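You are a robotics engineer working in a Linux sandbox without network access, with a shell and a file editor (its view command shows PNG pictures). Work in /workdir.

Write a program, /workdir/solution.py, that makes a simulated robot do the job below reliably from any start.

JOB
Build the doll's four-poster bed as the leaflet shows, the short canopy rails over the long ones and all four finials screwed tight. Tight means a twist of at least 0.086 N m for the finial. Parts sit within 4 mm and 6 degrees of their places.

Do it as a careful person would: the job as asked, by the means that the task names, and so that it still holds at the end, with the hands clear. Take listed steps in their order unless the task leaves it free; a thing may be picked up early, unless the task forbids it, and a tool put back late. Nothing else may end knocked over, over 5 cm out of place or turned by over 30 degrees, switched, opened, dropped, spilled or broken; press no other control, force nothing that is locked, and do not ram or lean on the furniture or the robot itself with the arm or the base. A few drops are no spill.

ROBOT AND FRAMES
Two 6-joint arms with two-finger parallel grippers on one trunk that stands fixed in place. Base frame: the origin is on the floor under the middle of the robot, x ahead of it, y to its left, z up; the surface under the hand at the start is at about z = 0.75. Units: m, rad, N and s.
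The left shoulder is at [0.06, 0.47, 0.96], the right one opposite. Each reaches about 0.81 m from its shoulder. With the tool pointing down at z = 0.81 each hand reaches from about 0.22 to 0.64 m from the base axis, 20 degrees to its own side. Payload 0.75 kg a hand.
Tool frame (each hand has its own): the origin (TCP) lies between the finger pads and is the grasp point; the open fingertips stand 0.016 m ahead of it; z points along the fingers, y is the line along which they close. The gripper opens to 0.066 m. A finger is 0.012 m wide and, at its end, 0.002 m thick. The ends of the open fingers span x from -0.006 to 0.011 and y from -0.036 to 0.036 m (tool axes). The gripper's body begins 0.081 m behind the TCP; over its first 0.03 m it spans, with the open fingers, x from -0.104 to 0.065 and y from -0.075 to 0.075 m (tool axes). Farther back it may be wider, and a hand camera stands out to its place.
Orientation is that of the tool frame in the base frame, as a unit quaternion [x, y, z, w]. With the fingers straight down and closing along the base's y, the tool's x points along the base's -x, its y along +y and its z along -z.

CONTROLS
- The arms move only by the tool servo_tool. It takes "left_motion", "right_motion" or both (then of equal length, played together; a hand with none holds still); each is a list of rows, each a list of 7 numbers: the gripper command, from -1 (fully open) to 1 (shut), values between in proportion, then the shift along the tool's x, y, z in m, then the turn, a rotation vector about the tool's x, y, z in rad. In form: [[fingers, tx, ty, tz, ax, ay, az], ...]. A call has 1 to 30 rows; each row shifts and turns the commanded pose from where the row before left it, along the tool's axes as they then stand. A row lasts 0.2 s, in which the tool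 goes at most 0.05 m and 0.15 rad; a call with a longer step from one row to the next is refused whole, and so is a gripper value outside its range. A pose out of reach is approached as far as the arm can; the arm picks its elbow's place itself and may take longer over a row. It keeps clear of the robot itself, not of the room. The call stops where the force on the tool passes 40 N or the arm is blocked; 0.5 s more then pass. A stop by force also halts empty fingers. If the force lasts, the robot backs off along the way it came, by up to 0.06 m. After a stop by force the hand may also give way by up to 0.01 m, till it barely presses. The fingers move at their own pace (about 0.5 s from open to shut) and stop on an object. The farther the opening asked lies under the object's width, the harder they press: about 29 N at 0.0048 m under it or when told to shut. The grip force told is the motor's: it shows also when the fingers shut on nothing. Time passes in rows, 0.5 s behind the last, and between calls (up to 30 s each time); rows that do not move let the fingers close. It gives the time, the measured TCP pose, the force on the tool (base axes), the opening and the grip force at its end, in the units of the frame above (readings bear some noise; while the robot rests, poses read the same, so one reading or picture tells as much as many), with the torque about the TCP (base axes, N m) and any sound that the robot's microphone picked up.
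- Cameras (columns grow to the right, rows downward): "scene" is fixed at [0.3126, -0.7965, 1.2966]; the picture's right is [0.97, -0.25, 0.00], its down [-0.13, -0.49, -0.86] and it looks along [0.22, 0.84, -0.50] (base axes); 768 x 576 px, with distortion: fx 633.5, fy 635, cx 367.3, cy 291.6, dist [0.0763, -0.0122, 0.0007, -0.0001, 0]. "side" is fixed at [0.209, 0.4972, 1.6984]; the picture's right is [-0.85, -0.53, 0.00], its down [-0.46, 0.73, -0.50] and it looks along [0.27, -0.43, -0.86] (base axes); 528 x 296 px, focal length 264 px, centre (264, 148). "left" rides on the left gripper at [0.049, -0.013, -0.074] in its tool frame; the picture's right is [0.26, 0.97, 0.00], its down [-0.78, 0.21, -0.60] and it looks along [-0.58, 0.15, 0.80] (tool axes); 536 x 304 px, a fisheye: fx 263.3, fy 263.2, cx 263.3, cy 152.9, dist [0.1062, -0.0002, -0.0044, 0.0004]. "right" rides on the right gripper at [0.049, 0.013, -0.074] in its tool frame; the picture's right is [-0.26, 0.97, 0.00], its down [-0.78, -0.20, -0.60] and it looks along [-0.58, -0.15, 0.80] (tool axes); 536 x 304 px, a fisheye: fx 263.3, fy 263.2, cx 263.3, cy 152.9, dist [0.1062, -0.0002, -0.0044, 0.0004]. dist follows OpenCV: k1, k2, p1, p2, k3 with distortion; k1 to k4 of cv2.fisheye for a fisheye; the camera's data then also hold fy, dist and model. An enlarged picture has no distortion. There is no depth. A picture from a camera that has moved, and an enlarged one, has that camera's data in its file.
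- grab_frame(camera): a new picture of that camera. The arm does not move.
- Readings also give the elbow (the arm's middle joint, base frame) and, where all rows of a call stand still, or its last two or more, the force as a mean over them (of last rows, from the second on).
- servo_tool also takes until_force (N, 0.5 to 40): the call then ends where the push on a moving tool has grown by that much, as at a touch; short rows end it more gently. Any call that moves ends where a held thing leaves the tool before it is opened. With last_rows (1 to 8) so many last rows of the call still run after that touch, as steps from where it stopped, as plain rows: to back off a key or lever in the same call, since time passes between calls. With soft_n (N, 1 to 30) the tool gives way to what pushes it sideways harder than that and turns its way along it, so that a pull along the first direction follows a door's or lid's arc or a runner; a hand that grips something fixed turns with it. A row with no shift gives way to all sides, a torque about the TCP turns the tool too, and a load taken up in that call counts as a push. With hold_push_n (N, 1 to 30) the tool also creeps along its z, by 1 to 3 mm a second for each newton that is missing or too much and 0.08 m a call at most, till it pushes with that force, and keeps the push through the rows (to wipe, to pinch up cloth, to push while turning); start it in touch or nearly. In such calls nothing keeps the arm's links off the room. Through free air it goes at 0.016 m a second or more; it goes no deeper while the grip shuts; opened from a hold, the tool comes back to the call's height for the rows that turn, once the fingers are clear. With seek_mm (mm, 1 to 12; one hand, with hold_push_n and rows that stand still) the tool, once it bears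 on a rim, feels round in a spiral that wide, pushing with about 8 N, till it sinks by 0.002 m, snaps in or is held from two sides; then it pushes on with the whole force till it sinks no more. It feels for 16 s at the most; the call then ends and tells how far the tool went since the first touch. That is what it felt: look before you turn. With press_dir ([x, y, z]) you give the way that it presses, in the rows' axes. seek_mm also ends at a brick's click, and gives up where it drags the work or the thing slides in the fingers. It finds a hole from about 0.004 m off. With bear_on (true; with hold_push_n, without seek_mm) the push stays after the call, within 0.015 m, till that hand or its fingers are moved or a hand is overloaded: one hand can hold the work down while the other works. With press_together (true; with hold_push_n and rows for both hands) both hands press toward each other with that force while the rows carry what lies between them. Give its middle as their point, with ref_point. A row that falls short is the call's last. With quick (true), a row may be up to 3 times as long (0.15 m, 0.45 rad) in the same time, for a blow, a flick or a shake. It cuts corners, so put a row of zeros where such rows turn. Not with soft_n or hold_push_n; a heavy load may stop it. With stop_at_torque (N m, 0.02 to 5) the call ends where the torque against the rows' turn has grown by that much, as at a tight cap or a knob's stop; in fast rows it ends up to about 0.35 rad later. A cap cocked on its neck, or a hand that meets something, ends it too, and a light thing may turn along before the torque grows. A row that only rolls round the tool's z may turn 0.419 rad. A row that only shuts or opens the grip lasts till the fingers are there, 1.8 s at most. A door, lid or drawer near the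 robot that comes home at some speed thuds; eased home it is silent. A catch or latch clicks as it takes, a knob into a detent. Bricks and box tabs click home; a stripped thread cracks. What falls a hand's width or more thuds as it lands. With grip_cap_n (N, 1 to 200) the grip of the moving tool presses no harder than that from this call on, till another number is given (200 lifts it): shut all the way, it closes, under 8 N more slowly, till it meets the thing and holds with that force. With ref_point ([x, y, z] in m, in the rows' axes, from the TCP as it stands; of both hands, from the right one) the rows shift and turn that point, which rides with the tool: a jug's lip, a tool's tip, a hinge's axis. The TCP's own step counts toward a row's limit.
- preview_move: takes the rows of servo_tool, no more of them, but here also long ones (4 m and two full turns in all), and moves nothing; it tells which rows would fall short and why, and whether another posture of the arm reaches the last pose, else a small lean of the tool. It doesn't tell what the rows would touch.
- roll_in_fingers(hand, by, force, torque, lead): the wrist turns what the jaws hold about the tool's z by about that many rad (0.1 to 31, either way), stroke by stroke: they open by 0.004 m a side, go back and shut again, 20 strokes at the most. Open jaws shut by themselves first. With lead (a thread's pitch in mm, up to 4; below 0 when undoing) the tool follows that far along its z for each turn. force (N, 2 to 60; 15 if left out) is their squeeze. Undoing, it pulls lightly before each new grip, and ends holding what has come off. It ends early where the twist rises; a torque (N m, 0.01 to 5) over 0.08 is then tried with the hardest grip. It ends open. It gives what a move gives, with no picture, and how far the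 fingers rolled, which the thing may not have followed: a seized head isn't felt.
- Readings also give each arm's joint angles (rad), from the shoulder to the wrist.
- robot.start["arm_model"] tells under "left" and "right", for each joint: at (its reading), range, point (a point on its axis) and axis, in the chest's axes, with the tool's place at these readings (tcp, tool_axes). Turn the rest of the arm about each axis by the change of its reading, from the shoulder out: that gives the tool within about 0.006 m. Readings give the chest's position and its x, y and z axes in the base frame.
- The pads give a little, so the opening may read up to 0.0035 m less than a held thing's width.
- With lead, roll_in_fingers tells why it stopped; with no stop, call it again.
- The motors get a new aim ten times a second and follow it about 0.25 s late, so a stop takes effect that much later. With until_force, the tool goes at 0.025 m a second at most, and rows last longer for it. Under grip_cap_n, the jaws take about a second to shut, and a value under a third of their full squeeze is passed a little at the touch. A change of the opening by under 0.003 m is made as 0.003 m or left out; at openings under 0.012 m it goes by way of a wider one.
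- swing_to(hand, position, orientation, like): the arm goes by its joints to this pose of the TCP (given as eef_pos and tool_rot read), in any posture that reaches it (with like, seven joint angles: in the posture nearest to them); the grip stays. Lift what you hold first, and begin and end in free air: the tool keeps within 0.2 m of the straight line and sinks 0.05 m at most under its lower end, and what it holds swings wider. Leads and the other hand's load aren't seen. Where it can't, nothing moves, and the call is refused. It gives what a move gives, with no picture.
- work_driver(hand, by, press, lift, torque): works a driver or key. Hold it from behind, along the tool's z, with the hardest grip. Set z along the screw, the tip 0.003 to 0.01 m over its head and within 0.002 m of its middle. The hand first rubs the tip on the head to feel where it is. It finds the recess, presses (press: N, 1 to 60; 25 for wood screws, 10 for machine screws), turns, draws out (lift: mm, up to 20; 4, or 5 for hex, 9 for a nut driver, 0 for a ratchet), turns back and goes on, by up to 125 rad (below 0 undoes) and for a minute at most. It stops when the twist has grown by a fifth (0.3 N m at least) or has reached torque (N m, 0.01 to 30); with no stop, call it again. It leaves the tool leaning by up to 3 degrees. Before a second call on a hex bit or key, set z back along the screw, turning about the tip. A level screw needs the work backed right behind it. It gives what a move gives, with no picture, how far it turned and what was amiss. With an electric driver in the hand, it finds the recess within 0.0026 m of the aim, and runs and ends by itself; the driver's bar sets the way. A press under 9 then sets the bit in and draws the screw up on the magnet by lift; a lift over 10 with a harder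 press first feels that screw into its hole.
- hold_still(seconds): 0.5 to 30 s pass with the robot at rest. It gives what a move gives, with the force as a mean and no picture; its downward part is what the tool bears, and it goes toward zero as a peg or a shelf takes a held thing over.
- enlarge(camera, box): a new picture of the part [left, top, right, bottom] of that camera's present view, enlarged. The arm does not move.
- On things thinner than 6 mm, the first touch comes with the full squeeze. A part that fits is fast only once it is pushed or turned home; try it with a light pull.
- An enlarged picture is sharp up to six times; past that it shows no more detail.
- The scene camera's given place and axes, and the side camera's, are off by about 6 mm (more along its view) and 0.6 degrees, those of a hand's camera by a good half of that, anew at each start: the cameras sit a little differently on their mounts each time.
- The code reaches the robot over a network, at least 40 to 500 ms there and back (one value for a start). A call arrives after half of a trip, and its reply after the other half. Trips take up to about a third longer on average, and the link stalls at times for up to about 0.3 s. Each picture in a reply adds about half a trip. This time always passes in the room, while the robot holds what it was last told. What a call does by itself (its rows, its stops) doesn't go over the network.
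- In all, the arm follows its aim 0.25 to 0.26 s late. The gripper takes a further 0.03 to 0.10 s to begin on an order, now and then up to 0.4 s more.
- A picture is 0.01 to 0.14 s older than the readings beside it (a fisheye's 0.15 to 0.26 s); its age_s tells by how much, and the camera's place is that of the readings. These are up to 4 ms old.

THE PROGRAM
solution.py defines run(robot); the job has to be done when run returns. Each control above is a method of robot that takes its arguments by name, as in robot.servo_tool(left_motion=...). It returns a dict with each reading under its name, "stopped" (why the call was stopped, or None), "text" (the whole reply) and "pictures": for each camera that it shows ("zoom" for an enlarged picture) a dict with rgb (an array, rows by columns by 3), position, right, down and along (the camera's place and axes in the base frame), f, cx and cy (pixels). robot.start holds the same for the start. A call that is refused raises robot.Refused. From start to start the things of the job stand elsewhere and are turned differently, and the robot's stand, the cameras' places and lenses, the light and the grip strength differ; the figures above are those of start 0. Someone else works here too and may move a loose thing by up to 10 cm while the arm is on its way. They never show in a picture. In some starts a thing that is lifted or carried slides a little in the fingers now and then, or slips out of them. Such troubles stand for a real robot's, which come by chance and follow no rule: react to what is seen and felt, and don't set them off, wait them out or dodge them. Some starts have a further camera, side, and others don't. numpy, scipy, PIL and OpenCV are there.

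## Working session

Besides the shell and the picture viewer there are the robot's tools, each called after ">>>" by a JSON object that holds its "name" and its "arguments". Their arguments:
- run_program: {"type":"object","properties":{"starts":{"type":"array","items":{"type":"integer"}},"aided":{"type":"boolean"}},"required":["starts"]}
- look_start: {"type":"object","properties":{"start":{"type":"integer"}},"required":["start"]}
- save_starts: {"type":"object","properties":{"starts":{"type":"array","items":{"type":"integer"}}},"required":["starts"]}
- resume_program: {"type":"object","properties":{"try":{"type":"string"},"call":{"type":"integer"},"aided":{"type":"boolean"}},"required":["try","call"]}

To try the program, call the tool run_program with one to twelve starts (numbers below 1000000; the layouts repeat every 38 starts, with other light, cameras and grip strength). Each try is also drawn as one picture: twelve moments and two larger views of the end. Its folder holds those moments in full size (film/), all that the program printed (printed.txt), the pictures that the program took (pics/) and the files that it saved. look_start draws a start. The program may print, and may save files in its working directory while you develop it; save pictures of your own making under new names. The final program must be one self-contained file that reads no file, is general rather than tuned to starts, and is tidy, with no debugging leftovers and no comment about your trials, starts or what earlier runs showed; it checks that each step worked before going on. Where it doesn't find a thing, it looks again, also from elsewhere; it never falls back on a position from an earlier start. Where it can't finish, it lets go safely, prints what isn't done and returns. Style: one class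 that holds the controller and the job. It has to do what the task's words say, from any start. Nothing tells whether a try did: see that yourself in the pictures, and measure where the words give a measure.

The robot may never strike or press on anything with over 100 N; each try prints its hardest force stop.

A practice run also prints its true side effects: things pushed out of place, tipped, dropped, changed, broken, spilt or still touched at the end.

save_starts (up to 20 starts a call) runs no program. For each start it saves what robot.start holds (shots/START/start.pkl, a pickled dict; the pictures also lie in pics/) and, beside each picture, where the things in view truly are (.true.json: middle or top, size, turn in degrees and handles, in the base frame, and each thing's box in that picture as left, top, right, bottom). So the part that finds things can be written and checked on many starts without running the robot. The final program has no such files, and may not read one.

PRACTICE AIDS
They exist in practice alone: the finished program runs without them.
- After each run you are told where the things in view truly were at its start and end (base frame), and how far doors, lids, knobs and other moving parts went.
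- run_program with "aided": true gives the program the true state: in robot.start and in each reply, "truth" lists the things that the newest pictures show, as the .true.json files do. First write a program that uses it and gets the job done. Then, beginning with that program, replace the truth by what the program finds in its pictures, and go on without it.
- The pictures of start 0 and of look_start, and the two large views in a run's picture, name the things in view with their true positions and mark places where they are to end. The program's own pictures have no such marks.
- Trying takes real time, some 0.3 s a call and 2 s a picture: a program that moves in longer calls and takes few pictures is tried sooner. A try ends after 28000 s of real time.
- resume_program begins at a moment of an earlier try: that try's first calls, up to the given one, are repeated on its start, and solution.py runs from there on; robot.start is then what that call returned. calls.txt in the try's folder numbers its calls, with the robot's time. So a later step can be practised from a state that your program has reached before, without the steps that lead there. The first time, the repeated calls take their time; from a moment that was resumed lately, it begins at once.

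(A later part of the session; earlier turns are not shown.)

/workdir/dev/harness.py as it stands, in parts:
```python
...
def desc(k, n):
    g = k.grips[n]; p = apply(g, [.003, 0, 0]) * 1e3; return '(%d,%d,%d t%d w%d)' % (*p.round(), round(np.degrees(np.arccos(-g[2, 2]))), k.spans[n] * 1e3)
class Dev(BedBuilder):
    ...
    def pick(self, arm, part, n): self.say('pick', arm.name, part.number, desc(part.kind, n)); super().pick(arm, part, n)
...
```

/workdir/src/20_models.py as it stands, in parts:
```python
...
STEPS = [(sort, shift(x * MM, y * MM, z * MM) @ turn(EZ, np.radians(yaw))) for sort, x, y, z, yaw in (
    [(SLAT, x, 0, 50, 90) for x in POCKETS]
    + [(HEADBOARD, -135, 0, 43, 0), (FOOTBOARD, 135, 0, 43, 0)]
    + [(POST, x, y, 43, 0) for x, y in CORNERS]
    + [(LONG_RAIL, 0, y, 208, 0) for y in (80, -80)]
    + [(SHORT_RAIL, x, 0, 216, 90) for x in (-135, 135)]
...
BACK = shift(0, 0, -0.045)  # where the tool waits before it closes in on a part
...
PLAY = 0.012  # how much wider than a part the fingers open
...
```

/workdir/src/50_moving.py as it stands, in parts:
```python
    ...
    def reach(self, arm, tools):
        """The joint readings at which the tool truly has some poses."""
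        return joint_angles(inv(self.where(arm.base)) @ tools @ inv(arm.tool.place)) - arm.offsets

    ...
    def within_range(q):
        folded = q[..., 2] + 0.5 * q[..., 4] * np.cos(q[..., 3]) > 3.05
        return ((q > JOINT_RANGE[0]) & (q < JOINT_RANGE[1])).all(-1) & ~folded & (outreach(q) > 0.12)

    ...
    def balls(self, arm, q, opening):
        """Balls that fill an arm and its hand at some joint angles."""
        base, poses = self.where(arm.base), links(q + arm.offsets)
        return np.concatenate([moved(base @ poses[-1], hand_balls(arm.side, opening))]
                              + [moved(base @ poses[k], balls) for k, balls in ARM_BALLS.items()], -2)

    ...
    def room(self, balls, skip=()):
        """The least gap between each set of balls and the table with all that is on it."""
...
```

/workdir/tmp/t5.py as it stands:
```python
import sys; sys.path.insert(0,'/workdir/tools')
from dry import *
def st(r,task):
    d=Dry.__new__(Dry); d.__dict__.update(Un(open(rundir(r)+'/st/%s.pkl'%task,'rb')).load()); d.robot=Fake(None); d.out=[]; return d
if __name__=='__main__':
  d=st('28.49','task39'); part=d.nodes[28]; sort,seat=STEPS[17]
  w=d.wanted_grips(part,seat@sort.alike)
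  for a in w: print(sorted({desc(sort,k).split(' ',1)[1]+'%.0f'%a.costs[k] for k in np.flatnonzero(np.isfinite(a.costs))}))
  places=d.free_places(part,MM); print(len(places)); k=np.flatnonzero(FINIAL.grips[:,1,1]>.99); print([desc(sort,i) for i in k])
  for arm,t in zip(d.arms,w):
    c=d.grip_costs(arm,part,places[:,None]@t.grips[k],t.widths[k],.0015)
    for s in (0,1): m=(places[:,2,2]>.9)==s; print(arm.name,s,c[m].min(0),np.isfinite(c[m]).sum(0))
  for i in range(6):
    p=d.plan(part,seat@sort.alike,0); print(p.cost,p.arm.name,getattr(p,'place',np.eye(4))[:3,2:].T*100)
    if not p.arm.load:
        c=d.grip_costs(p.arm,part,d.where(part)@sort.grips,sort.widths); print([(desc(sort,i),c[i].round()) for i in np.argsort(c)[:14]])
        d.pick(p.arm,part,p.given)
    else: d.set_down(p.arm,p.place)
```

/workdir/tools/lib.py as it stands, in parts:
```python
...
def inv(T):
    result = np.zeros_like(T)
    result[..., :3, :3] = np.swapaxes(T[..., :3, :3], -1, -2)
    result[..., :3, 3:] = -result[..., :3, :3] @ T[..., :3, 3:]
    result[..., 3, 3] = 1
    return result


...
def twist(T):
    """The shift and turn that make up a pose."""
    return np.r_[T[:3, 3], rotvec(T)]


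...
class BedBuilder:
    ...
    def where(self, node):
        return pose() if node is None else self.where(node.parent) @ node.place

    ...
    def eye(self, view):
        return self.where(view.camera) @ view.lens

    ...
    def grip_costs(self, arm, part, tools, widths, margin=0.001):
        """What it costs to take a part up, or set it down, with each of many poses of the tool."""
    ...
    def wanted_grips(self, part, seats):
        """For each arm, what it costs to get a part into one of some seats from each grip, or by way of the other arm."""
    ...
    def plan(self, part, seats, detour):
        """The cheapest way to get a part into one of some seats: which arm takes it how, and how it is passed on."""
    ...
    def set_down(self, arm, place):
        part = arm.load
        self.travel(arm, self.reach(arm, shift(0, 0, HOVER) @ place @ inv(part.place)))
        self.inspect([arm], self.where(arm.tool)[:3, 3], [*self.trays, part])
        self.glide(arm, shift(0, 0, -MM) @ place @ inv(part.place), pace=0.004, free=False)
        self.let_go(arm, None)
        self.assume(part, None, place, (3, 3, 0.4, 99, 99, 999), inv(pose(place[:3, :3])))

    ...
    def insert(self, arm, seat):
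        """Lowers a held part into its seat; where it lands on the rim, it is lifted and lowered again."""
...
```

```bash
cd /workdir && cat src/75_handling.py src/76_fitting.py src/77_screwing.py src/80_job.py src/90_run.py
```

```text
    # ------------------------------------------------------------ handling parts

    def stray(self, thing):
        """How far a thing may have got unnoticed: in the fingers, in its seat or on the table."""
        arm = self.holder(thing)
        if arm:
            return self.looseness(thing, (5, 0.7, 5, 40, 150, 40), self.where(arm.tool))
        if thing.parent is not self.frame:
            return self.looseness(thing, (8, 8, 0, 0, 0, 50) if thing in self.bases else (8, 8, 1, 25, 25, 120))
        if thing.place[2, 3] > STUD[2]:
            return self.looseness(thing, (6, 6, 0.7, 15, 7, 30), self.where(thing))
        return self.looseness(thing, (0.5, 0.5, 0.5) + ((15, 5, 5) if thing.kind is SLAT else (40, 40, 20)), self.where(thing))

    def inspect(self, arms, points, things, radius=0.05):
        """Takes pictures round some points and fits some things in them; gives the pictures."""
        views = []
        for arm, point in itertools.product(arms, np.reshape(points, (-1, 3))):
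            x, y, z = apply(inv(self.where(arm.camera)), point)
            if abs(x) < z and -1.2 * z < y < 0.6 * z:
                views.append(self.photograph(arm, point + radius * np.r_[np.eye(3), -np.eye(3)]))
        for thing in things:
            self.track(views, thing, self.stray(thing))
        return views

    def belied(self, views, things):
        """Whether some pictures speak clearly against the believed poses of some things."""
        qualities = [quality for view in views if (quality := self.agreement([view], things, 40)) is not None]
        return bool(qualities) and np.mean(qualities) < 0.45 and max(qualities) < 0.7

    def set_fingers(self, arm, opening):
        self.command(arm, [arm.aim] * 2, min(opening, WIDEST), grip_cap_n=UNCAPPED)

    def clasp(self, arm, part, number):
        """Brings the fingers round a part from just behind it, less far open where it is cramped, and shuts them."""
        sort = part.kind
        grip, approach, span = sort.grips[number], sort.approaches[number], sort.spans[number]
        gap = self.room(self.balls(arm, self.reach(arm, self.where(part) @ approach), span + PLAY), [part])
        play = np.clip(PLAY + 2 * (gap - MM), PLAY / 2, PLAY)
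        self.glide(arm, self.where(part) @ approach @ shift(0, 0, -0.03), grip=span + play, rest=0)
        self.settle(arm, self.where(part) @ approach, 1.5 * MM)
        self.set_fingers(arm, 0)
        if not sort.widths[number] - 0.005 < arm.opening < span + 0.004:
            raise RuntimeError(f'the fingers did not get hold of the {sort.name}')
        self.attach(part, arm.tool)
        part.place = part.place @ approach @ inv(grip)
        self.loosen(part, np.multiply((1, 1, 1, 30, 30, 30), 1 + (span - sort.widths[number]) / 0.002), self.where(arm.tool))
        self.assume(part, arm.tool, inv(grip), (99, 0.4, 99, 25, 999, 25), grip)
        arm.load, self.other(arm).load = part, None

    def release(self, arm):
        """Opens the fingers and draws them back."""
        self.ease(arm)
        self.set_fingers(arm, arm.opening + PLAY + 2 * MM)
        self.glide(arm, self.where(arm.tool) @ BACK)

    def let_go(self, arm, parent):
        part, arm.load = arm.load, None
        self.attach(part, parent)
        self.loosen(part, (1, 1, 1, 15, 15, 15))
        self.release(arm)

    def pick(self, arm, part, number):
        """Takes a part up; one that turns out to have been moved is left for a new plan."""
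        sort = part.kind
        expected = self.where(part) @ sort.approaches[number]
        start = self.reach(arm, expected @ BACK)
        self.travel(arm, start, WIDEST if self.clearance(arm, start, WIDEST) > 0.006 else sort.spans[number] + PLAY)
        self.loosen(part, (1, 1, 0.3, 3, 3, 10))
        if self.belied(self.inspect([arm], expected[:3, 3], [part]), [part]):
            raise RuntimeError(f'the {sort.name} is not where it was')
        if differ(expected, self.where(part) @ sort.approaches[number], 0.012, 0.2):
            return self.loosen(part, (3, 3, 1, 10, 10, 30))
        bottom = self.corners(part)[:, 2].min()
        self.clasp(arm, part, number)
        rise = bottom - self.corners(part)[:, 2].min() + sort.entry + HOVER + 0.008
        self.glide(arm, shift(0, 0, rise) @ self.where(arm.tool), pace=0.006)
        self.inspect([arm], self.where(arm.tool)[:3, 3], [part])

    def hand_over(self, giver, taker, part, number, place):
        grip, width = part.kind.grips[number], part.kind.widths[number]
        self.travel(giver, self.reach(giver, place @ inv(part.place)))
        start = self.reach(taker, self.where(part) @ grip @ BACK)
        self.travel(taker, start, WIDEST if self.clearance(taker, start, WIDEST) > 0.008 else width + 2 * PLAY)
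        if self.belied(self.inspect([taker], (self.where(part) @ grip)[:3, 3], [part]), [part]):
            raise RuntimeError(f'the {part.kind.name} has slid in the fingers')
        self.clasp(taker, part, number)
        self.release(giver)
        self.inspect([giver, taker], apply(self.where(part), part.kind.model.middle), [part], 0.07)
        self.glide(giver, self.where(giver.tool) @ BACK, pace=0.025, rest=0)

    def set_down(self, arm, place):
        part = arm.load
        self.travel(arm, self.reach(arm, shift(0, 0, HOVER) @ place @ inv(part.place)))
        self.inspect([arm], self.where(arm.tool)[:3, 3], [*self.trays, part])
        self.glide(arm, shift(0, 0, -MM) @ place @ inv(part.place), pace=0.004, free=False)
        self.let_go(arm, None)
        self.assume(part, None, place, (3, 3, 0.4, 99, 99, 999), inv(pose(place[:3, :3])))

    def put_aside(self, arm):
        """Lays what a hand holds down on a free spot."""
        for _ in range(5):
            way = self.aside(arm.load, arm, self.present_grip(arm))
            if way and np.isfinite(way.cost):
                return self.set_down(arm, way.place)
        raise RuntimeError(f'there is no room to put the {arm.load.kind.name} down')

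    def shove(self, part):
        """Pushes a part that no hand can take a little way with the shut fingertips; it has to be found again."""
        way = min(self.pushes(part), key=lambda way: way.cost, default=None)
        if way:
            self.travel(way.arm, self.reach(way.arm, way.start @ BACK), MM)
            self.settle(way.arm, way.start, 1.5 * MM)
            self.lose(part)
            self.glide(way.arm, way.end, pace=0.004, free=False)
            self.glide(way.arm, way.end @ BACK)

    def fetch(self, parts, seats):
        """Gets one of some parts into a hand so that it can go into a seat; gives the arm and that seat."""
        for moves in range(8):
            parts = list(filter(self.holder, parts)) or parts
            plan = min((self.plan(part, seats, 3 * moves) for part in parts),
                       key=lambda plan: plan.cost + COVERED * (self.crowding(plan.part, 0.006) > 0))
            if not np.isfinite(plan.cost):
                continue
            if not plan.arm.load:
                self.pick(plan.arm, plan.part, plan.given)
            elif hasattr(plan, 'seat'):
                return plan.arm, plan.seat
            elif plan.taker:
                self.hand_over(plan.arm, plan.taker, plan.part, plan.taken, plan.place)
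            else:
                self.set_down(plan.arm, plan.place)
        if self.holder(plan.part):
            self.put_aside(plan.arm)
        elif not np.isfinite(plan.cost):
            self.shove(plan.part)
        raise RuntimeError(f'no grip brings the {plan.part.kind.name} to its place')

    # ------------------------------------------------------------ fitting parts

    def supports(self, sort, seat):
        """What takes each end of a part in a seat: the frame, or the post that stands there."""
        posts = [thing for thing in self.family(self.frame) if thing.kind is POST and seat[2, 3] > STUD[2]]
        return [min(posts, key=lambda post: np.linalg.norm(post.place[:2, 3] - end[:2]), default=self.frame)
                for end in apply(seat, sort.ends)]

    def lean(self, sort, seat):
        """How far the studs for a part's ends stand to the side of their places."""
        return np.array([(apply(support.place, STUD) - end) * (1, 1, 0) * (support.kind is POST)
                         for support, end in zip(self.supports(sort, seat), apply(seat, sort.ends))])

    def offset(self, part, seat):
        """Where a part's ends are against what takes them, in the frame's axes."""
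        ends = apply(inv(self.where(self.frame)) @ self.where(part), part.kind.ends)
        return ends - apply(seat, part.kind.ends) - self.lean(part.kind, seat)

    def over(self, part, seat, height, aside=0):
        """The pose of the tool that holds a part at a height over its seat, its ends so far aside."""
        moves, levers = self.lean(part.kind, seat) + aside, part.kind.ends @ seat[:3, :3].T
        yaw = np.cross(levers, moves)[:, 2].sum() / ((levers ** 2).sum() + 1e-9)
        return self.where(self.frame) @ shift(*moves.mean(0) + height * EZ) @ seat @ turn(EZ, yaw) @ inv(part.place)

    def doubt_of_ends(self, part, seat):
        rates = [self.where(part)[:3, :3] @ adjoint(shift(*-end))[:3] @ self.relation(part, support)
                 for end, support in zip(part.kind.ends, self.supports(part.kind, seat))]
        return np.mean([r @ self.covariance @ r.T for r in rates], 0)

    def watch(self, arm, points, doubt):
        """Takes a hand where its camera best clears up a doubt (3 by 3) about the level position of some points."""
        q, eyes = self.viewpoints(arm, points.mean(0), (0.16, 0.4), (12, 65))
        other = self.other(arm)
        in_the_way, cost = self.balls(other, other.q, other.opening), 0.03 * np.abs(q - arm.q).max(1)
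        screens = [thing for thing in self.things + self.keep_outs if thing is not other.load]
        for point in points:
            sight, away = unit(eyes - point), np.linalg.norm(eyes - point, axis=1)
            line = np.pad(np.linspace(point, eyes, 25, axis=1), ((0, 0), (0, 0), (0, 1)))[:, 3:]
            hidden = (gap_between(line, in_the_way) < 0.008) | (self.cast(point, eyes - point, screens)[0] < 1)
            hidden |= gap_between(moved(inv(self.tool_at(arm, q)), line), hand_balls(arm.side, WIDEST)[:2 * len(FINGER)]) < 0.006
            gained = (np.eye(3) - sight[:, :, None] * sight[:, None]) / (0.6 * MM * away[:, None, None]) ** 2
            left = np.linalg.inv(np.linalg.inv(doubt) + gained)
            cost += np.sqrt(left[:, 0, 0] + left[:, 1, 1]) / MM + hidden
        if len(q):
            self.travel(arm, q[cost.argmin()], WIDEST)

    def sight(self, arms, part):
        """Looks at a part's ends and at the bed round them; tells whether both show as they should."""
        ends = apply(self.where(part), part.kind.ends)
        bed = [thing for thing in self.family(self.frame) if thing is self.frame
               or thing is not part and distance(thing.kind.model, apply(inv(self.where(thing)), ends)).min() < 0.03]
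        views = self.inspect(arms, ends, bed + [part])
        return not (self.belied(views, bed) or self.belied(views, [part]))

    def verify(self, arms, part):
        if not self.sight(arms, part):
            raise RuntimeError(f'the {part.kind.name} or the bed is not where it should be')

    def jostled(self, part, seat):
        """Allows for what a touch between a part and its seat may have moved."""
        self.loosen(self.frame, (0.2, 0.2, 0, 0, 0, 1))
        for thing in [part] + [support for support in self.supports(part.kind, seat) if support.kind is POST]:
            self.covariance[thing.states, thing.states] += 0.001 * self.stray(thing)

    def line_up(self, arm, seat, wanted):
        """Gauges a held part against its seat, from further sides till it is as sure as wanted; gives its offset."""
        part, arms = arm.load, [self.other(arm), arm]
        for _ in range(2):
            if self.sight(arms, part) and np.trace(self.doubt_of_ends(part, seat)) < wanted ** 2:
                break
            ends = apply(self.where(part), part.kind.ends)
            ends[:, 2] = (self.where(self.frame) @ seat)[2, 3] + part.kind.entry + 0.006
            self.watch(self.other(arm), ends, self.doubt_of_ends(part, seat))
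        else:
            self.verify(arms, part)
        return self.offset(part, seat)

    def lower(self, arm, seat, height, aside=0):
        """Lowers a held part toward a height over its seat; gives where its ends have got to."""
        self.glide(arm, self.over(arm.load, seat, height, aside), pace=0.002, free=False)
        self.jostled(arm.load, seat)
        return self.line_up(arm, seat, 0.9 * MM)

    def insert(self, arm, seat):
        """Lowers a held part into its seat; where it lands on the rim, it is lifted and lowered again."""
        part, entry, drift, planned = arm.load, arm.load.kind.entry, 0, arm.load.place
        self.travel(arm, self.reach(arm, self.over(part, seat, entry + HOVER)))
        self.jostled(part, seat)
        for attempt in range(20):
            if attempt % 5 == 0:
                self.line_up(arm, seat, 0.4 * MM / (1 + attempt))
            slid = differ(inv(planned), inv(part.place), 0.006, 0.12)
            if slid and np.isinf(self.grip_costs(arm, part, self.over(part, seat, 0)[None], arm.opening, -MM)[0]):
                raise RuntimeError(f'the {part.kind.name} has slid in the fingers')
            self.glide(arm, self.over(part, seat, entry + 0.005, -drift), pace=0.003)
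            offset = self.lower(arm, seat, entry - 0.005, -drift)
            for height in (-0.003, -0.006, -0.01) if offset[:, 2].max() < entry - 0.0016 else ():
                if self.lower(arm, seat, height)[:, 2].max() < 0.0012:
                    return
            drift = 0.85 * drift + 0.3 * np.clip(offset, -0.003, 0.003) * (1, 1, 0)
            self.glide(arm, self.over(part, seat, entry + 0.01), pace=0.004)
        raise RuntimeError(f'the {part.kind.name} does not go into its place')

    # ------------------------------------------------------------ screwing finials

    def widest_stroke(self, finial):
        """The arm that can best turn a finial, and the poses of its tool, from the finial, through one stroke."""
        chosen, width, strokes = FINIAL.grips[:, 1, 1] > 0.99, FINIAL.widths[0], []
        grips = spins(48)[:, None] @ FINIAL.grips[chosen]
        tools = self.where(self.frame) @ shift(*finial.place[:2, 3], CANOPY) @ grips
        for arm in self.arms:
            q = self.reach(arm, np.array([tools, shift(0, 0, 0.008) @ tools]))
            free = self.within_range(q).all(0) & (q[0, ..., 4] > 0.35)
            free[free] = self.room(self.balls(arm, q[0][free], width + PLAY), [finial]) > 0
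            sweeps = np.cumprod([np.roll(free, k, 0) for k in range(len(free))], 0).sum(0)
            sweeps *= self.grip_costs(arm, finial, tools, width, 0) < CRAMPED
            costs = FINIAL.costs[chosen] + 100 / (sweeps + 0.1)
            first, k = np.unravel_index(costs.argmin(), costs.shape)
            strokes.append((costs.min(), arm, grips[first - np.arange(sweeps[first, k]), k]))
        _, arm, stroke = min(strokes, key=lambda entry: entry[0])
        if len(stroke) < 4:
            raise RuntimeError('no hand has room to turn the finial')
        return arm, stroke

    def stroke(self, arm, finial, grips, squeeze, limits=(np.inf,)):
        """Turns a finial in one stage for each limit, till the twist passes it, and comes back open; gives the twists.

        Without a squeeze the fingers stay open, so that the twists are only the joints' friction.
        """
        tools = self.where(self.frame) @ shift(*finial.place[:3, 3]) @ grips
        self.settle(arm, tools[0], 0.8 * MM)
        path, twists = self.reach(arm, tools), []
        for stage, limit in zip(np.array_split(np.arange(len(path)), len(limits)), limits):
            reply = self.drive(arm, path[stage], 0 if squeeze else None, free=False, wait=not twists, rest=0,
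                               grip_cap_n=squeeze or UNCAPPED)
            twists.append(reply[f'{arm.name}_ft_torque'][2])
            if twists[-1] > limit or arm.opening < FINIAL.widths[0] - 3 * MM:
                break
        self.drive(arm, path[np.r_[stage[-1]:0:-2, 0]], FINIAL.widths[0] + PLAY, wait=1, grip_cap_n=UNCAPPED)
        if squeeze:
            x, y, z = finial.place[:3, 3]
            self.reset(finial, self.frame, shift(x, y, max(z - PITCH * stage[-1] / 48, CANOPY)), (1, 1, 0.3, 5, 5, 0))
            self.loosen(self.frame, np.multiply((0.05, 0.05, 0, 0, 0, 0.3), squeeze))
            self.verify([arm], finial)
        return np.array(twists)

    def tighten(self, finial):
        """Runs a finial down in a light grip, then turns it in a firm one till it has twice borne the twist."""
        arm, grips = self.widest_stroke(finial)
        self.rest([self.other(arm)])
        start = self.where(self.frame) @ shift(*finial.place[:3, 3]) @ grips[0]
        self.travel(arm, self.reach(arm, start @ BACK), FINIAL.widths[0] + PLAY)
        self.verify([arm], finial)
        short, borne = grips[:9], 0
        friction = self.stroke(arm, finial, short, None, [np.inf] * (len(short) // 2))
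        for _ in range(400 // len(grips)):
            left = int(48 * (finial.place[2, 3] - CANOPY) / PITCH)
            self.stroke(arm, finial, grips[:max(left, 0) + 10], LIGHT)
            if left + 10 < len(grips):
                break
        for _ in range(8):
            twists = self.stroke(arm, finial, short, FIRM, friction + 2 * TIGHT)
            borne += (twists - friction[:len(twists)]).max() > 1.2 * TIGHT
            if borne == 2:
                self.tight.append(finial)
                return self.glide(arm, self.where(arm.tool) @ BACK)
        raise RuntimeError('the finial does not come tight')

    # ------------------------------------------------------------ the job

    def sits(self, part, seat):
        place = inv(self.where(self.frame)) @ self.where(part)
        if np.linalg.norm((place - seat)[:3, 3]) > 0.02:
            return False
        seat = max(seat @ part.kind.alike, key=lambda each: each[:3, 0] @ place[:3, 0])
        offset, (*tilt, yaw) = self.offset(part, seat), rotvec(inv(seat) @ place)
        square = part.kind is FINIAL or np.hypot(*tilt) < 0.1 and abs(yaw) < 0.2
        sway = 0.0065 if seat[2, 3] > STUD[2] else 0.003
        return square and np.abs(offset[:, :2]).max() < sway and -0.008 < offset[:, 2].max() < 0.003

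    def occupant(self, sort, seat):
        """The part that has been left sitting in a seat, or None."""
        return next((part for part in self.family(self.frame) if part.kind is sort and self.sits(part, seat)), None)

    def is_seated(self, part):
        return any(sort is part.kind and self.sits(part, seat) for sort, seat in STEPS)

    def install(self, sort, seat):
        for arm in self.arms:
            if arm.load and arm.load.kind is not sort:
                self.put_aside(arm)
        parts = [part for part in self.things if part.kind is sort and (self.holder(part) or not self.is_seated(part))]
        if all(map(self.is_lost, parts)):
            self.hidden.clear()
            raise RuntimeError(f'no {sort.name} is to be seen')
        arm, seat = self.fetch([part for part in parts if not self.is_lost(part)], seat @ sort.alike)
        part = arm.load
        self.insert(arm, seat)
        self.let_go(arm, self.frame)
        self.verify(self.arms, part)
        if not self.sits(part, seat):
            raise RuntimeError(f'the {sort.name} does not sit in its place')

    def withdraw(self, arm):
        """Takes a hand back from where something went wrong; a part that already sits in a seat stays there."""
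        if arm.load:
            self.set_fingers(arm, 0)
            if arm.opening < EMPTY:
                self.lose(arm.load)
                arm.load = None
            elif self.is_seated(arm.load):
                self.let_go(arm, self.frame)
        if arm.grip == 0 and not arm.load:
            self.release(arm)
        elif self.clearance(arm, arm.q, arm.opening) < 0.008:
            tool = self.where(arm.tool)
            self.glide(arm, shift(0, 0, arm.load.kind.entry + HOVER) @ tool if arm.load else tool @ BACK, pace=0.006)

    def check_load(self, arm):
        """Sees how a part lies in the fingers; if it can't be made out, it is put down and looked for there."""
        part = arm.load
        for _ in range(2):
            self.covariance[part.states, part.states] += 2 * self.stray(part)
            views = self.inspect([arm], self.where(arm.tool)[:3, 3], [part], 0.08)
            if not self.belied(views, [part]):
                return
        self.put_aside(arm)
        self.lose(part)

    def recover(self):
        """After a setback: frees the hands and finds out where everything is now."""
        for arm in sorted(self.arms, key=lambda arm: arm.load is not None):
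            self.withdraw(arm)
        self.rest()
        for arm in self.arms:
            if arm.load:
                self.check_load(arm)
        self.review()

    def check(self):
        self.review()
        self.rest()
        self.checked = len(self.tasks()) == 1

    def tasks(self):
        """What is still to do, in order, as (words, method, arguments)."""
        if not self.surveyed:
            return [('find the kit and build the bed', self.survey, ())]
        lost = [thing for thing in self.things if self.is_lost(thing) and thing not in self.hidden]
        return ([(f'find a {thing.kind.name}', self.search, (thing,)) for thing in lost]
                + [(f'fit a {step[0].name}', self.install, step) for step in STEPS if not self.occupant(*step)]
                + [('tighten a finial', self.tighten, (finial,)) for finial in self.finials if finial not in self.tight]
                + [('check the finished bed', self.check, ())] * (not self.checked))

    def build(self):
        """Works through the tasks; a setback is answered by a fresh look and a new try."""
        setbacks, shaken = [], False
        while (tasks := self.tasks()) and len(setbacks) < 25 and setbacks.count(len(tasks)) < 6:
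            words, method, arguments = ('recover', self.recover, ()) if shaken else tasks[0]
            shaken = not self.attempt(words, method, *arguments)
            setbacks += [len(tasks)] * shaken
        if tasks:
            for arm in self.arms:
                self.attempt('withdraw', self.withdraw, arm)
                if arm.load:
                    self.attempt('let go', self.put_aside, arm)
            self.attempt('take the hands away', self.rest)
            print('Not done:', '; '.join(words for words, _, _ in tasks))

    def attempt(self, words, method, *arguments):
        try:
            method(*arguments)
        except (RuntimeError, ValueError, self.robot.Refused) as trouble:
            print(f'Setback while trying to {words}: {trouble}')
            return False
        return True


def run(robot):
    BedBuilder(robot).build()
```

```bash
cd /workdir && cat dev/harness.py dev/job.py dev/drop.py dev/cfg.json tools/dry.py
```

```text
# ================================================================ development harness
import pickle, time, io, os, sys, traceback
cv2.setNumThreads(1)
try:
    import threadpoolctl; threadpoolctl.threadpool_limits(1)
except Exception: pass
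np.set_printoptions(precision=1, suppress=True, linewidth=200)
KINDS = {k.name: k for k in [FRAME, POST, FINIAL, HEADBOARD, FOOTBOARD, SLAT, LONG_RAIL, SHORT_RAIL, ROBOT_STAND, LEAFLET] + TRAYS}
class Pk(pickle.Pickler):
    def persistent_id(self, o):
        if isinstance(o, Record) and KINDS.get(getattr(o, 'name', None)) is o: return o.name
class Un(pickle.Unpickler):
    def persistent_load(self, n): return KINDS[n]
class Spy:
    def __init__(s, robot): s.r = robot; s.start = robot.start; s.Refused = robot.Refused; s.n = 0; s.truth = {}; s.f = open('replies.pkl', 'wb'); s.last = robot.start
    def __getattr__(s, name):
        def call(**k):
            r = getattr(s.r, name)(**k); s.n += 1; s.last = r
            pickle.dump((s.n, name, k, {a: b for a, b in r.items() if a != 'pictures'}), s.f); s.f.flush()
            if r.get('truth'): s.truth = r['truth']
            pass
            for l in r['text'].split('\n'):
                if not l.startswith(('left_', 'right_', 'chest', 'clock')) and 'joints allow' not in l and name != 'enlarge': print('#%d' % s.n, 'TEXT', l[:300], file=open('log.txt', 'a'))
            return r
        return call
def desc(k, n):
    g = k.grips[n]; p = apply(g, [.003, 0, 0]) * 1e3; return '(%d,%d,%d t%d w%d)' % (*p.round(), round(np.degrees(np.arccos(-g[2, 2]))), k.spans[n] * 1e3)
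class Dev(BedBuilder):
    def __init__(self, robot, state=None):
        os.makedirs('st', exist_ok=True); os.makedirs('ov', exist_ok=True)
        if state is None: super().__init__(Spy(robot))
        else:
            self.__dict__.update(Un(open(state, 'rb')).load()); self.__dict__.pop('floor', 0); self.__dict__.setdefault('hidden', []); self.bases = [self.frame] + self.trays
            if robot is not None: self.robot = Spy(robot); self.read(robot.start)
            else: self.robot = Record(n=0, truth={})
    def dump(self, name, **more):
        Pk(open('st/%s.pkl' % name, 'wb')).dump({**{k: v for k, v in vars(self).items() if k not in ('robot', 'fits')}, **more})
    def say(self, *a): print('#%d' % self.robot.n, *a, flush=True, file=open('log.txt', 'a') if isinstance(self.robot, Spy) else sys.stdout)
    def develop(self, arm, picture):
        if isinstance(self.robot, Spy): self.dump('v%04d' % self.robot.n, shot=(arm.name, picture))
        view = super().develop(arm, picture); view.n = self.robot.n; view.arm = arm
        view.canvas = cv2.resize(picture['rgb'][..., ::-1], None, fx=2, fy=2, interpolation=cv2.INTER_CUBIC)
        m = cv2.resize((view.arm_depth < 5).astype(np.uint8), view.canvas.shape[1::-1], interpolation=cv2.INTER_NEAREST)
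        cv2.drawContours(view.canvas, cv2.findContours(m, cv2.RETR_LIST, cv2.CHAIN_APPROX_NONE)[0], -1, (255, 0, 255), 1)
        cv2.imwrite('ov/%04d.jpg' % view.n, view.canvas)
        return view
    def match(self, view, thing, *a):
        fit = super().match(view, thing, *a)
        if fit: fit.view, fit.thing = view, thing; self.__dict__.setdefault('fits', []).append(fit); del self.fits[:-40]
        return fit
    def paint(self, fit, used, tell=True):
        if getattr(self, 'quiet', False): return
        for u, w in zip(fit.marks.pixel, fit.matched):
            c = ((0, 255, 0) if w > 0.3 else (255, 255, 0)) if used else (0, 0, 255)
            cv2.circle(fit.view.canvas, tuple(np.rint(((u + 0.5) * 2 - 0.5) * 4).astype(int)), 6, c, -1, cv2.LINE_AA, 2)
        cv2.imwrite('ov/%04d.jpg' % fit.view.n, fit.view.canvas)
        mid = adjoint(shift(*-fit.thing.kind.model.middle)) @ fit.step
        if tell: self.say('   see' if used else '   REJ', fit.view.arm.name[0], fit.thing.kind.name, fit.thing.number, 'n%d q%.2f s%.1f' % (len(fit.matched), fit.quality, fit.surprise), mid * 1e3)
    def learn(self, rates, information, pull):
        for fit in getattr(self, 'fits', []):
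            if fit.information is information: self.paint(fit, True)
        super().learn(rates, information, pull)
    def observe(self, view, thing):
        fit = super().observe(view, thing)
        if fit and fit.quality <= CREDIBLE: self.paint(fit, False)
        return fit
    def track(self, views, thing, stray):
        self.quiet, self.trail, was, t = True, [], thing.place, time.process_time()
        q = super().track(views, thing, stray); self.quiet = False; each = []
        for v in views:
            m = self.marks(v, [thing], 5)
            if len(m.pixel) >= 12:
                f = fine_step(v, m, self.looseness(thing, (0.1, 0.1, 0.1, 1, 1, 1)), np.zeros(6), 1); f.view, f.thing = v, thing
                self.paint(f, q and q > CREDIBLE, False); each.append('%s%d:%d/%.2f' % (v.arm.name[0], v.n, len(m.pixel), f.quality))
        if q is not None: self.say('   trk' if q > CREDIBLE else '   LOST', thing.kind.name, thing.number, 'q%.2f' % q, *each, 'h%d' % len(self.trail), adjoint(shift(*-thing.kind.model.middle)) @ twist(inv(was) @ thing.place) * 1e3, *(['%.2f' % x for x in self.trail] if len(self.trail) > 1 else []))
        return q
    def agreement(self, *a):
        q = super().agreement(*a); self.__dict__.setdefault('trail', []).append(q or 0); return q
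    def refit(self, views, part, guess):
        fit = super().refit(views, part, guess); m = part.kind.model.middle
        self.say('   refit', len(views), part.kind.name, apply(guess, m) * 1e3, '->', apply(fit.place, m) * 1e3, np.degrees(rotvec(fit.place)), 'p%.2f q%.2f c%.1f' % (fit.proof, self.agreement(views, [part]) or 0, self.crowding(part) * 1e3)); return fit
    def lose(self, thing): self.say('LOSE', thing.kind.name, thing.number, self.where(thing)[:3, 3] * 1e3); super().lose(thing)
    def find(self, part, *a):
        r = super().find(part, *a); self.say('FOUND' if r else 'notfound', part.kind.name, part.number, apply(self.where(part), part.kind.model.middle) * 1e3, 'up', self.where(part)[2, :3] * 100); return r
    def pick(self, arm, part, n): self.say('pick', arm.name, part.number, desc(part.kind, n)); super().pick(arm, part, n)
    def hand_over(self, g, t, part, n, place): self.say('over', t.name, desc(part.kind, n), place[:3, 3] * 1e3); super().hand_over(g, t, part, n, place)
    def clasp(self, arm, part, n):
        try: super().clasp(arm, part, n)
        finally: self.say('clasp', arm.name, 'opening %.1f of %.1f' % (arm.opening * 1e3, part.kind.spans[n] * 1e3))
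    def shove(self, part): super().shove(part); self.say('SHOVE', self.is_lost(part))
    def lower(self, arm, seat, height, aside=0):
        part = arm.load; before = self.offset(part, seat).ravel() * 1e3; o = super().lower(arm, seat, height, aside)
        self.say('lower %.0f' % (height * 1e3), before, '->', o.ravel() * 1e3, 'sd', np.sqrt(np.diag(self.doubt_of_ends(part, seat))) * 1e4, 'aside', np.ravel(aside) * 1e3); return o
    def drive(self, arm, *a, **k):
        r = super().drive(arm, *a, **k)
        if getattr(self, 'felt', None) is not None and k.get('free') is False and 'grip_cap_n' in k: self.felt.append('%.2f/%.1f' % (r[arm.name + '_ft_torque'][2], arm.opening * 1e3))
        return r
    def stroke(self, arm, finial, grips, squeeze, *a):
        self.felt = []
        try: return super().stroke(arm, finial, grips, squeeze, *a)
        finally: self.say('stroke', arm.name[0], len(grips), 't%.0f' % np.degrees(np.arccos(-grips[0][2, 2])), 'N%s' % squeeze, *self.felt, finial.place[:3, 3] * 1e3, *['yaw %d' % t['yaw'] for t in self.robot.truth if t['name'] == 'finial' and np.linalg.norm(t['centre'] - self.where(finial)[:3, 3]) < 0.04], 'bed', self.frame.place[:2, 3] * 1e3)
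    def install(self, sort, seat):
        super().install(sort, seat)
        part = min((t for t in self.family(self.frame) if t.kind is sort), key=lambda t: np.linalg.norm(t.place[:3, 3] - seat[:3, 3]))
        self.say('DONE', min((twist(inv(s) @ part.place) for s in seat @ sort.alike), key=np.linalg.norm) * 1e3)
    def attempt(self, words, method, *a):
        self.count = getattr(self, 'count', -1) + 1; self.dump('task%02d' % self.count)
        k = next((str(k) for k, s in enumerate(STEPS) if len(a) == 2 and s[1] is a[1]), words[:2] + str(getattr(a[0], 'number', '') if a else ''))
        self.say('=== STEP', k, 'task%02d' % self.count, words, 'cpu %.0f' % time.process_time(), time.strftime('%X'))
        def call():
            try: method(*a)
            except Exception as e:
                self.say('MISHAP', repr(e), '/'.join(f.name for f in traceback.extract_tb(e.__traceback__)[1:])); raise
        if os.path.exists('/workdir/dev/STOP') or self.count >= getattr(self, 'until', 99): raise KeyError('stop')
        return super().attempt(words, call)
    def report(self):
        sd = np.sqrt(np.diag(self.covariance)) * 1e3
        for a in self.arms: self.say(a.name, 'dq', a.offsets * 1e3, sd[a.joints.states], 'cam', twist(inv(CAMERA_MOUNTS[a.name]) @ a.camera.place) * 1e3, sd[a.camera.states], 'base', twist(shift(*-a.shoulder) @ a.base.place) * 1e3)
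        for t in self.things: self.say(t.number, t.kind.name, apply(self.where(t), t.kind.model.middle) * 1e3, np.degrees(rotvec(self.where(t))), 'rel', twist(t.place) * 1e3)
def run(robot):
    import json
    cfg = json.load(open('/workdir/dev/cfg.json')); t = time.process_time()
    d = Dev(robot, cfg.get('state')); d.until = cfg.get('until', 99)
    try: d.build()
    except Exception: traceback.print_exc(file=sys.stdout)
    d.report(); d.dump('end'); d.say('cpu', time.process_time() - t)
class Drop(Dev):
    armed = None; lifted = False
    def command(self, arm, aims, grip=None, **o):
        if self.armed is not None and arm.load and self.lifted:
            if self.armed >= len(aims): self.armed -= len(aims); return super().command(arm, aims, grip, **o)
            n, self.armed = self.armed, None
            aims = list(aims[:n + 2]); path = [arm.aim] + aims
            tools = links(np.array(path))[-1]; rows = []
            for k, step in enumerate(inv(tools[:-1]) @ tools[1:]):
                g = 1.0 if k < len(aims) - 2 else 1 - 2 * (arm.opening + .006) / WIDEST
                m = 2 if np.linalg.norm(twist(step)[:3]) > .049 or np.linalg.norm(twist(step)[3:]) > .149 else 1
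                rows += [[float(g), *(twist(step) / m).tolist()]] * m
            self.read(self.robot.servo_tool(**{arm.name + '_motion': rows})); arm.aim = path[-1]
            self.say('INJECTED drop of', arm.load.kind.name, arm.load.number, apply(self.where(arm.load), arm.load.kind.model.middle) * 1e3)
            raise RuntimeError('injected')
        return super().command(arm, aims, grip, **o)
    def pick(self, arm, part, n):
        self.lifted = False; self.armed = None
        if part.number not in self.victims and self.dice.random() < self.odds[part.kind.name]: self.armed = int(self.dice.integers(1, 8))
        self.victims.append(part.number)
        super().pick(arm, part, n); self.lifted = True
    def tasks(self):
        return [t for t in super().tasks() if t[1] not in (self.tighten, self.check) and not (t[1] == self.install and any(t[2] is STEPS[k] for k in self.skipped)) and not (t[1] == self.search and t[2][0] in self.gone)]
    def tell(self):
        for t in self.robot.truth:
            if t['tilt'] > 3 and t['name'] != 'finial': self.say('truth', t['name'], np.array(t['centre']) * 1e3, t['yaw'], t['tilt'])
    def search(self, thing):
        super().search(thing); self.tell()
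        if self.is_lost(thing): self.say('GONE', thing.kind.name, thing.number)
def run(robot):
    import json
    cfg = json.load(open('/workdir/dev/cfg.json'))
    d = Drop(robot); d.until = 90; d.victims, d.skipped, d.gone = [], cfg.get('skip', []), []; d.odds = cfg['odds']
    d.dice = np.random.default_rng(int(os.getcwd().split('start')[-1]))
    sys.stdout = open('out.txt', 'w')
    try:
        fails, shaken = [], False
        while tasks := d.tasks():
            w, m, a = ('recover', d.recover, ()) if shaken else tasks[0]
            shaken = not d.attempt(w, m, *a)
            k = next((k for k, s in enumerate(STEPS) for t in tasks if t[2] is s), -1); fails += [k] * shaken
            if fails.count(k) > 3:
                d.say('GIVEUP', k); d.skipped.append(k); d.gone += filter(d.is_lost, d.things)
                if 5 < k < 14 or k < 0: break
    except Exception: traceback.print_exc(file=sys.stdout)
    d.dump('end')
{"until":50,"odds":{"slat":0.3,"headboard":0.5,"footboard":0.5,"post":0.2,"long rail":0.3,"short rail":0.4,"finial":0.5}}
# kinematic dry run of the planner on the known layouts: dry.py start...
import sys; sys.path.insert(0,'/workdir/tools')
from off import *
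import json
class Fake:
    def __init__(s,st): s.start=st; s.calls=0; s.rows=0
class Dry(BedBuilder):
    def say(s,*a): pass
    def drive(s,arm,path,grip=None,**k):
        s.robot.calls+=1; s.robot.rows+=len(path)
        if grip is not None: arm.grip=arm.opening=grip
        if len(path):
            if not ((np.array(path)>JOINT_RANGE[0]-0.09)&(np.array(path)<JOINT_RANGE[1]+0.09)).all() and s.frame: s.out.append('RANGE! %s %s>%s'%('/'.join(f.name for f in traceback.extract_stack()[-4:-1]),(arm.q*100).astype(int),(path[-1]*100).astype(int)))
            arm.q=arm.aim=np.array(path[-1]); s.pose_joints(arm)
    def travel(s,arm,goal,grip=None): s.goal=goal; super().travel(arm,goal,grip)
    def clasp(s,arm,part,n): s.w=part.kind.widths[n]-.001; super().clasp(arm,part,n)
    def set_fingers(s,arm,o): arm.grip=o; arm.opening=o or s.w
    def shove(s,part): t=time.process_time(); w=min(s.pushes(part),key=lambda w:w.cost,default=None); s.out.append('shove %s %.1fs'%(w and (round(w.cost),w.arm.name,((w.end-w.start)[:3,3]*1e3).round()),time.process_time()-t))
    def inspect(s,*a,**k): return []
    def command(s,arm,aims,grip=None,**k):
        if grip is not None: arm.grip=arm.opening=grip
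    def photograph(s,*a): return None
    def pick(s,arm,part,n): s.out.append('pick %s%s'%(arm.name[0],desc(part.kind,n))); super().pick(arm,part,n)
    def hand_over(s,g,t,part,n,place): s.out.append('over %s%s'%(t.name[0],desc(part.kind,n))); super().hand_over(g,t,part,n,place)
    def set_down(s,arm,place): part=arm.load; s.out.append('down %s up%.0f'%((place[:2,3]*100).round(),place[2,2])); super().set_down(arm,place); s.reset(part,None,place,1)
    def insert(s,arm,seat):
        part=arm.load; tool=lambda h: s.where(s.frame)@shift(0,0,h)@seat@inv(part.place)
        s.travel(arm,s.reach(arm,tool(part.kind.entry+HOVER)))
        s.watch(s.other(arm),apply(s.where(s.frame)@shift(0,0,part.kind.entry+.006)@seat,part.kind.ends),np.eye(3)*1e-7)
        s.glide(arm,tool(0)); s.out.append('q2 %.2f q4 %.2f'%(arm.q[2],arm.q[4])); s.let_go(arm,s.frame)
def desc(k,n):
    g=k.grips[n]; p=apply(g,[.003,0,0])*1e3; return '(%d,%d,%d t%d w%d)'%(*p.round(),round(np.degrees(np.arccos(-g[2,2]))),k.spans[n]*1e3)
def world(s,F=None):
    st=pickle.load(open(f'/workdir/shots/{s}/start.pkl','rb')); best={}
    for f in glob.glob(f'/workdir/shots/{s}/pics/*.true.json'):
        j=json.load(open(f)); j=j if isinstance(j,list) else j.get('things',j)
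        for name in {t['name'] for t in j}:
            L=[t for t in j if t['name']==name]
            if len(L)>len(best.get(name,[])): best[name]=L
    d=Dry(Fake(st)); d.out=[]
    P=lambda t: shift(*t['centre'][:2],TABLE)@turn(EZ,np.radians(-abs(t['yaw']) if t['yaw']<0 else t['yaw']-180))
    d.frame.place=P(best['doll bed frame'][0])
    for t,name in zip(d.trays,('long canopy rail','bed slat','doll bed headboard')):
        c=t.kind.contents[0][1][:2,3]; t.place=P(min(best[name],key=lambda t:t['centre'][0]))@shift(*-c,0)
    r=np.random.default_rng(s); n=0
    while n<4:
        p=apply(t.place,[r.uniform(-.15,.15),r.uniform(-.17,-.06),0]); g=d.ground(p+0.016*np.mgrid[-1:2,-1:2,0:1].reshape(3,-1).T,d.things)
        if np.ptp(g)<1e-3 and g[0]<.76: d.finials[n].place=shift(*p[:2],g[0])@turn(EZ,r.uniform(0,7))@FINIAL.rests[r.random()<.7]; n+=1
    for a in d.arms: a.q=a.aim=d.resting(a); d.pose_joints(a)
    return d
if __name__=='__main__':
  verbose='-v' in sys.argv
  for s in [int(a) for a in sys.argv[1:] if a!='-v']:
    d=world(s); T=time.process_time(); tot=[]
    for k,(sort,seat) in enumerate(STEPS):
        d.out=[]; t=time.process_time(); bad=False
        try: d.insert(*d.fetch([x for x in d.things if x.kind is sort and x.parent is not d.frame],seat@sort.alike))
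        except RuntimeError as e:
            Dev.dump(d,'dry%d_%d'%(s,k),goal=getattr(d,'goal',None)); d.out.append('FAIL %s %s'%(e,'/'.join(f.name for f in traceback.extract_tb(e.__traceback__)[1:]))); part=([a.load for a in d.arms if a.load]+[x for x in d.things if x.kind is sort and x.parent is not d.frame])[0]; d.reset(part,d.frame,seat,.1)
            for a in d.arms: a.load=None; a.q=d.resting(a); d.pose_joints(a)
        if k==17:
            for f in [x for x in d.things if x.kind is FINIAL]:
                try: a,g=d.widest_stroke(f); tot.append('%s%d/t%.0f'%(a.name[0],len(g),np.degrees(np.arccos(-g[0][2,2]))))
                except RuntimeError as e: tot.append('NONE')
            strokes=tot[-4:]
        tot+=d.out
        if verbose or any('FAIL' in o or '!' in o for o in d.out): print(' ',s,k,sort.name,*d.out,'%.1fs'%(time.process_time()-t))
    print(s,d.frame.place[:2,3]*1e3,'calls',d.robot.calls,'rows',d.robot.rows,'overs',sum(o[:4]=='over' for o in tot),'downs',sum(o[:4]=='down' for o in tot),'cpu %.0f'%(time.process_time()-T),*strokes,flush=True)
```

```bash
cd /workdir && cat > tmp/t6.py <<'EOF'
import sys; sys.path.insert(0,'/workdir/tmp')
from t5 import *
d=st('28.49','task39'); part=d.nodes[28]; sort,seat=STEPS[17]
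print('start',d.where(part)[:3]*100)
w=d.wanted_grips(part,seat@sort.alike)
def gaps(arm,place,ks):
    out=[]
    for i in ks:
        q=d.reach(arm,np.array([place@sort.grips[i],place@sort.grips[i]@BACK])); b=d.balls(arm,q,sort.widths[i]+PLAY)
        out.append((desc(sort,i),(d.room(b,[part])*1e3).round(1),d.within_range(q).all()))
    return out
for i in range(4):
    p=d.plan(part,seat@sort.alike,0); print('plan',p.cost,p.arm.name,getattr(p,'place',np.eye(4))[:3,2:].T*100, desc(sort,p.given) if hasattr(p,'given') else '')
    if not p.arm.load:
        d.pick(p.arm,part,p.given)
    else:
        for arm in d.arms:
            c=d.grip_costs(arm,part,p.place@sort.grips,sort.widths); print(' before',arm.name,[(desc(sort,i),c[i].round()) for i in np.argsort(c+99*(sort.widths>.025))[:4]])
        d.set_down(p.arm,p.place)
        print(' diff',twist(inv(p.place)@d.where(part))*1e3)
        for arm in d.arms:
            c=d.grip_costs(arm,part,p.place@sort.grips,sort.widths); print(' after',arm.name,[(desc(sort,i),c[i].round()) for i in np.argsort(c+99*(sort.widths>.025))[:4]])
EOF
python3 tmp/t6.py
```

```text
start [[  9.3  46.5 -88.1  36.2]
 [ 22.6 -87.1 -43.6 -22.3]
 [-97.  -15.9 -18.6  76.3]]
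plan 63.773858560940496 right [[-69.4  71.5  -8.7]
 [ 45.  -34.9  78.3]] (-9,-5,13 t90 w26)
plan 10.645085748962348 right [[-47.8  87.4  -8.7]
 [ 45.5 -40.2  78.3]] (0,0,14 t0 w21)
 before left [('(0,0,14 t0 w21)', np.float64(inf)), ('(0,0,14 t0 w21)', np.float64(inf)), ('(0,0,14 t0 w21)', np.float64(inf)), ('(0,0,14 t0 w21)', np.float64(inf))]
 before right [('(-7,-2,17 t45 w21)', np.float64(42.0)), ('(-10,-3,9 t90 w21)', np.float64(43.0)), ('(-8,-2,15 t55 w21)', np.float64(45.0)), ('(-9,-3,12 t78 w21)', np.float64(46.0))]
 diff [0. 0. 0. 0. 0. 0.]
 after left [('(0,0,14 t0 w21)', np.float64(inf)), ('(0,0,14 t0 w21)', np.float64(inf)), ('(0,0,14 t0 w21)', np.float64(inf)), ('(0,0,14 t0 w21)', np.float64(inf))]
 after right [('(-7,-2,17 t45 w21)', np.float64(42.0)), ('(-10,-3,9 t90 w21)', np.float64(43.0)), ('(-8,-2,15 t55 w21)', np.float64(45.0)), ('(-9,-3,12 t78 w21)', np.float64(46.0))]
plan 15.238091843316028 right [[-63.2  77.   -8.7]
 [ 44.7 -36.3  78.3]] (-9,-5,13 t90 w26)
plan 10.690812031888203 right [[-70.7  70.2  -8.7]
 [ 43.1 -36.2  78.3]] (0,0,14 t0 w21)
 before left [('(0,0,14 t0 w21)', np.float64(inf)), ('(0,0,14 t0 w21)', np.float64(inf)), ('(0,0,14 t0 w21)', np.float64(inf)), ('(0,0,14 t0 w21)', np.float64(inf))]
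 before right [('(-7,-2,17 t45 w21)', np.float64(42.0)), ('(-10,-3,9 t90 w21)', np.float64(43.0)), ('(-8,-2,15 t55 w21)', np.float64(45.0)), ('(-9,-2,14 t65 w21)', np.float64(46.0))]
 diff [0. 0. 0. 0. 0. 0.]
 after left [('(0,0,14 t0 w21)', np.float64(inf)), ('(0,0,14 t0 w21)', np.float64(inf)), ('(0,0,14 t0 w21)', np.float64(inf)), ('(0,0,14 t0 w21)', np.float64(inf))]
 after right [('(-7,-2,17 t45 w21)', np.float64(42.0)), ('(-10,-3,9 t90 w21)', np.float64(43.0)), ('(-8,-2,15 t55 w21)', np.float64(45.0)), ('(-9,-2,14 t65 w21)', np.float64(46.0))]
```

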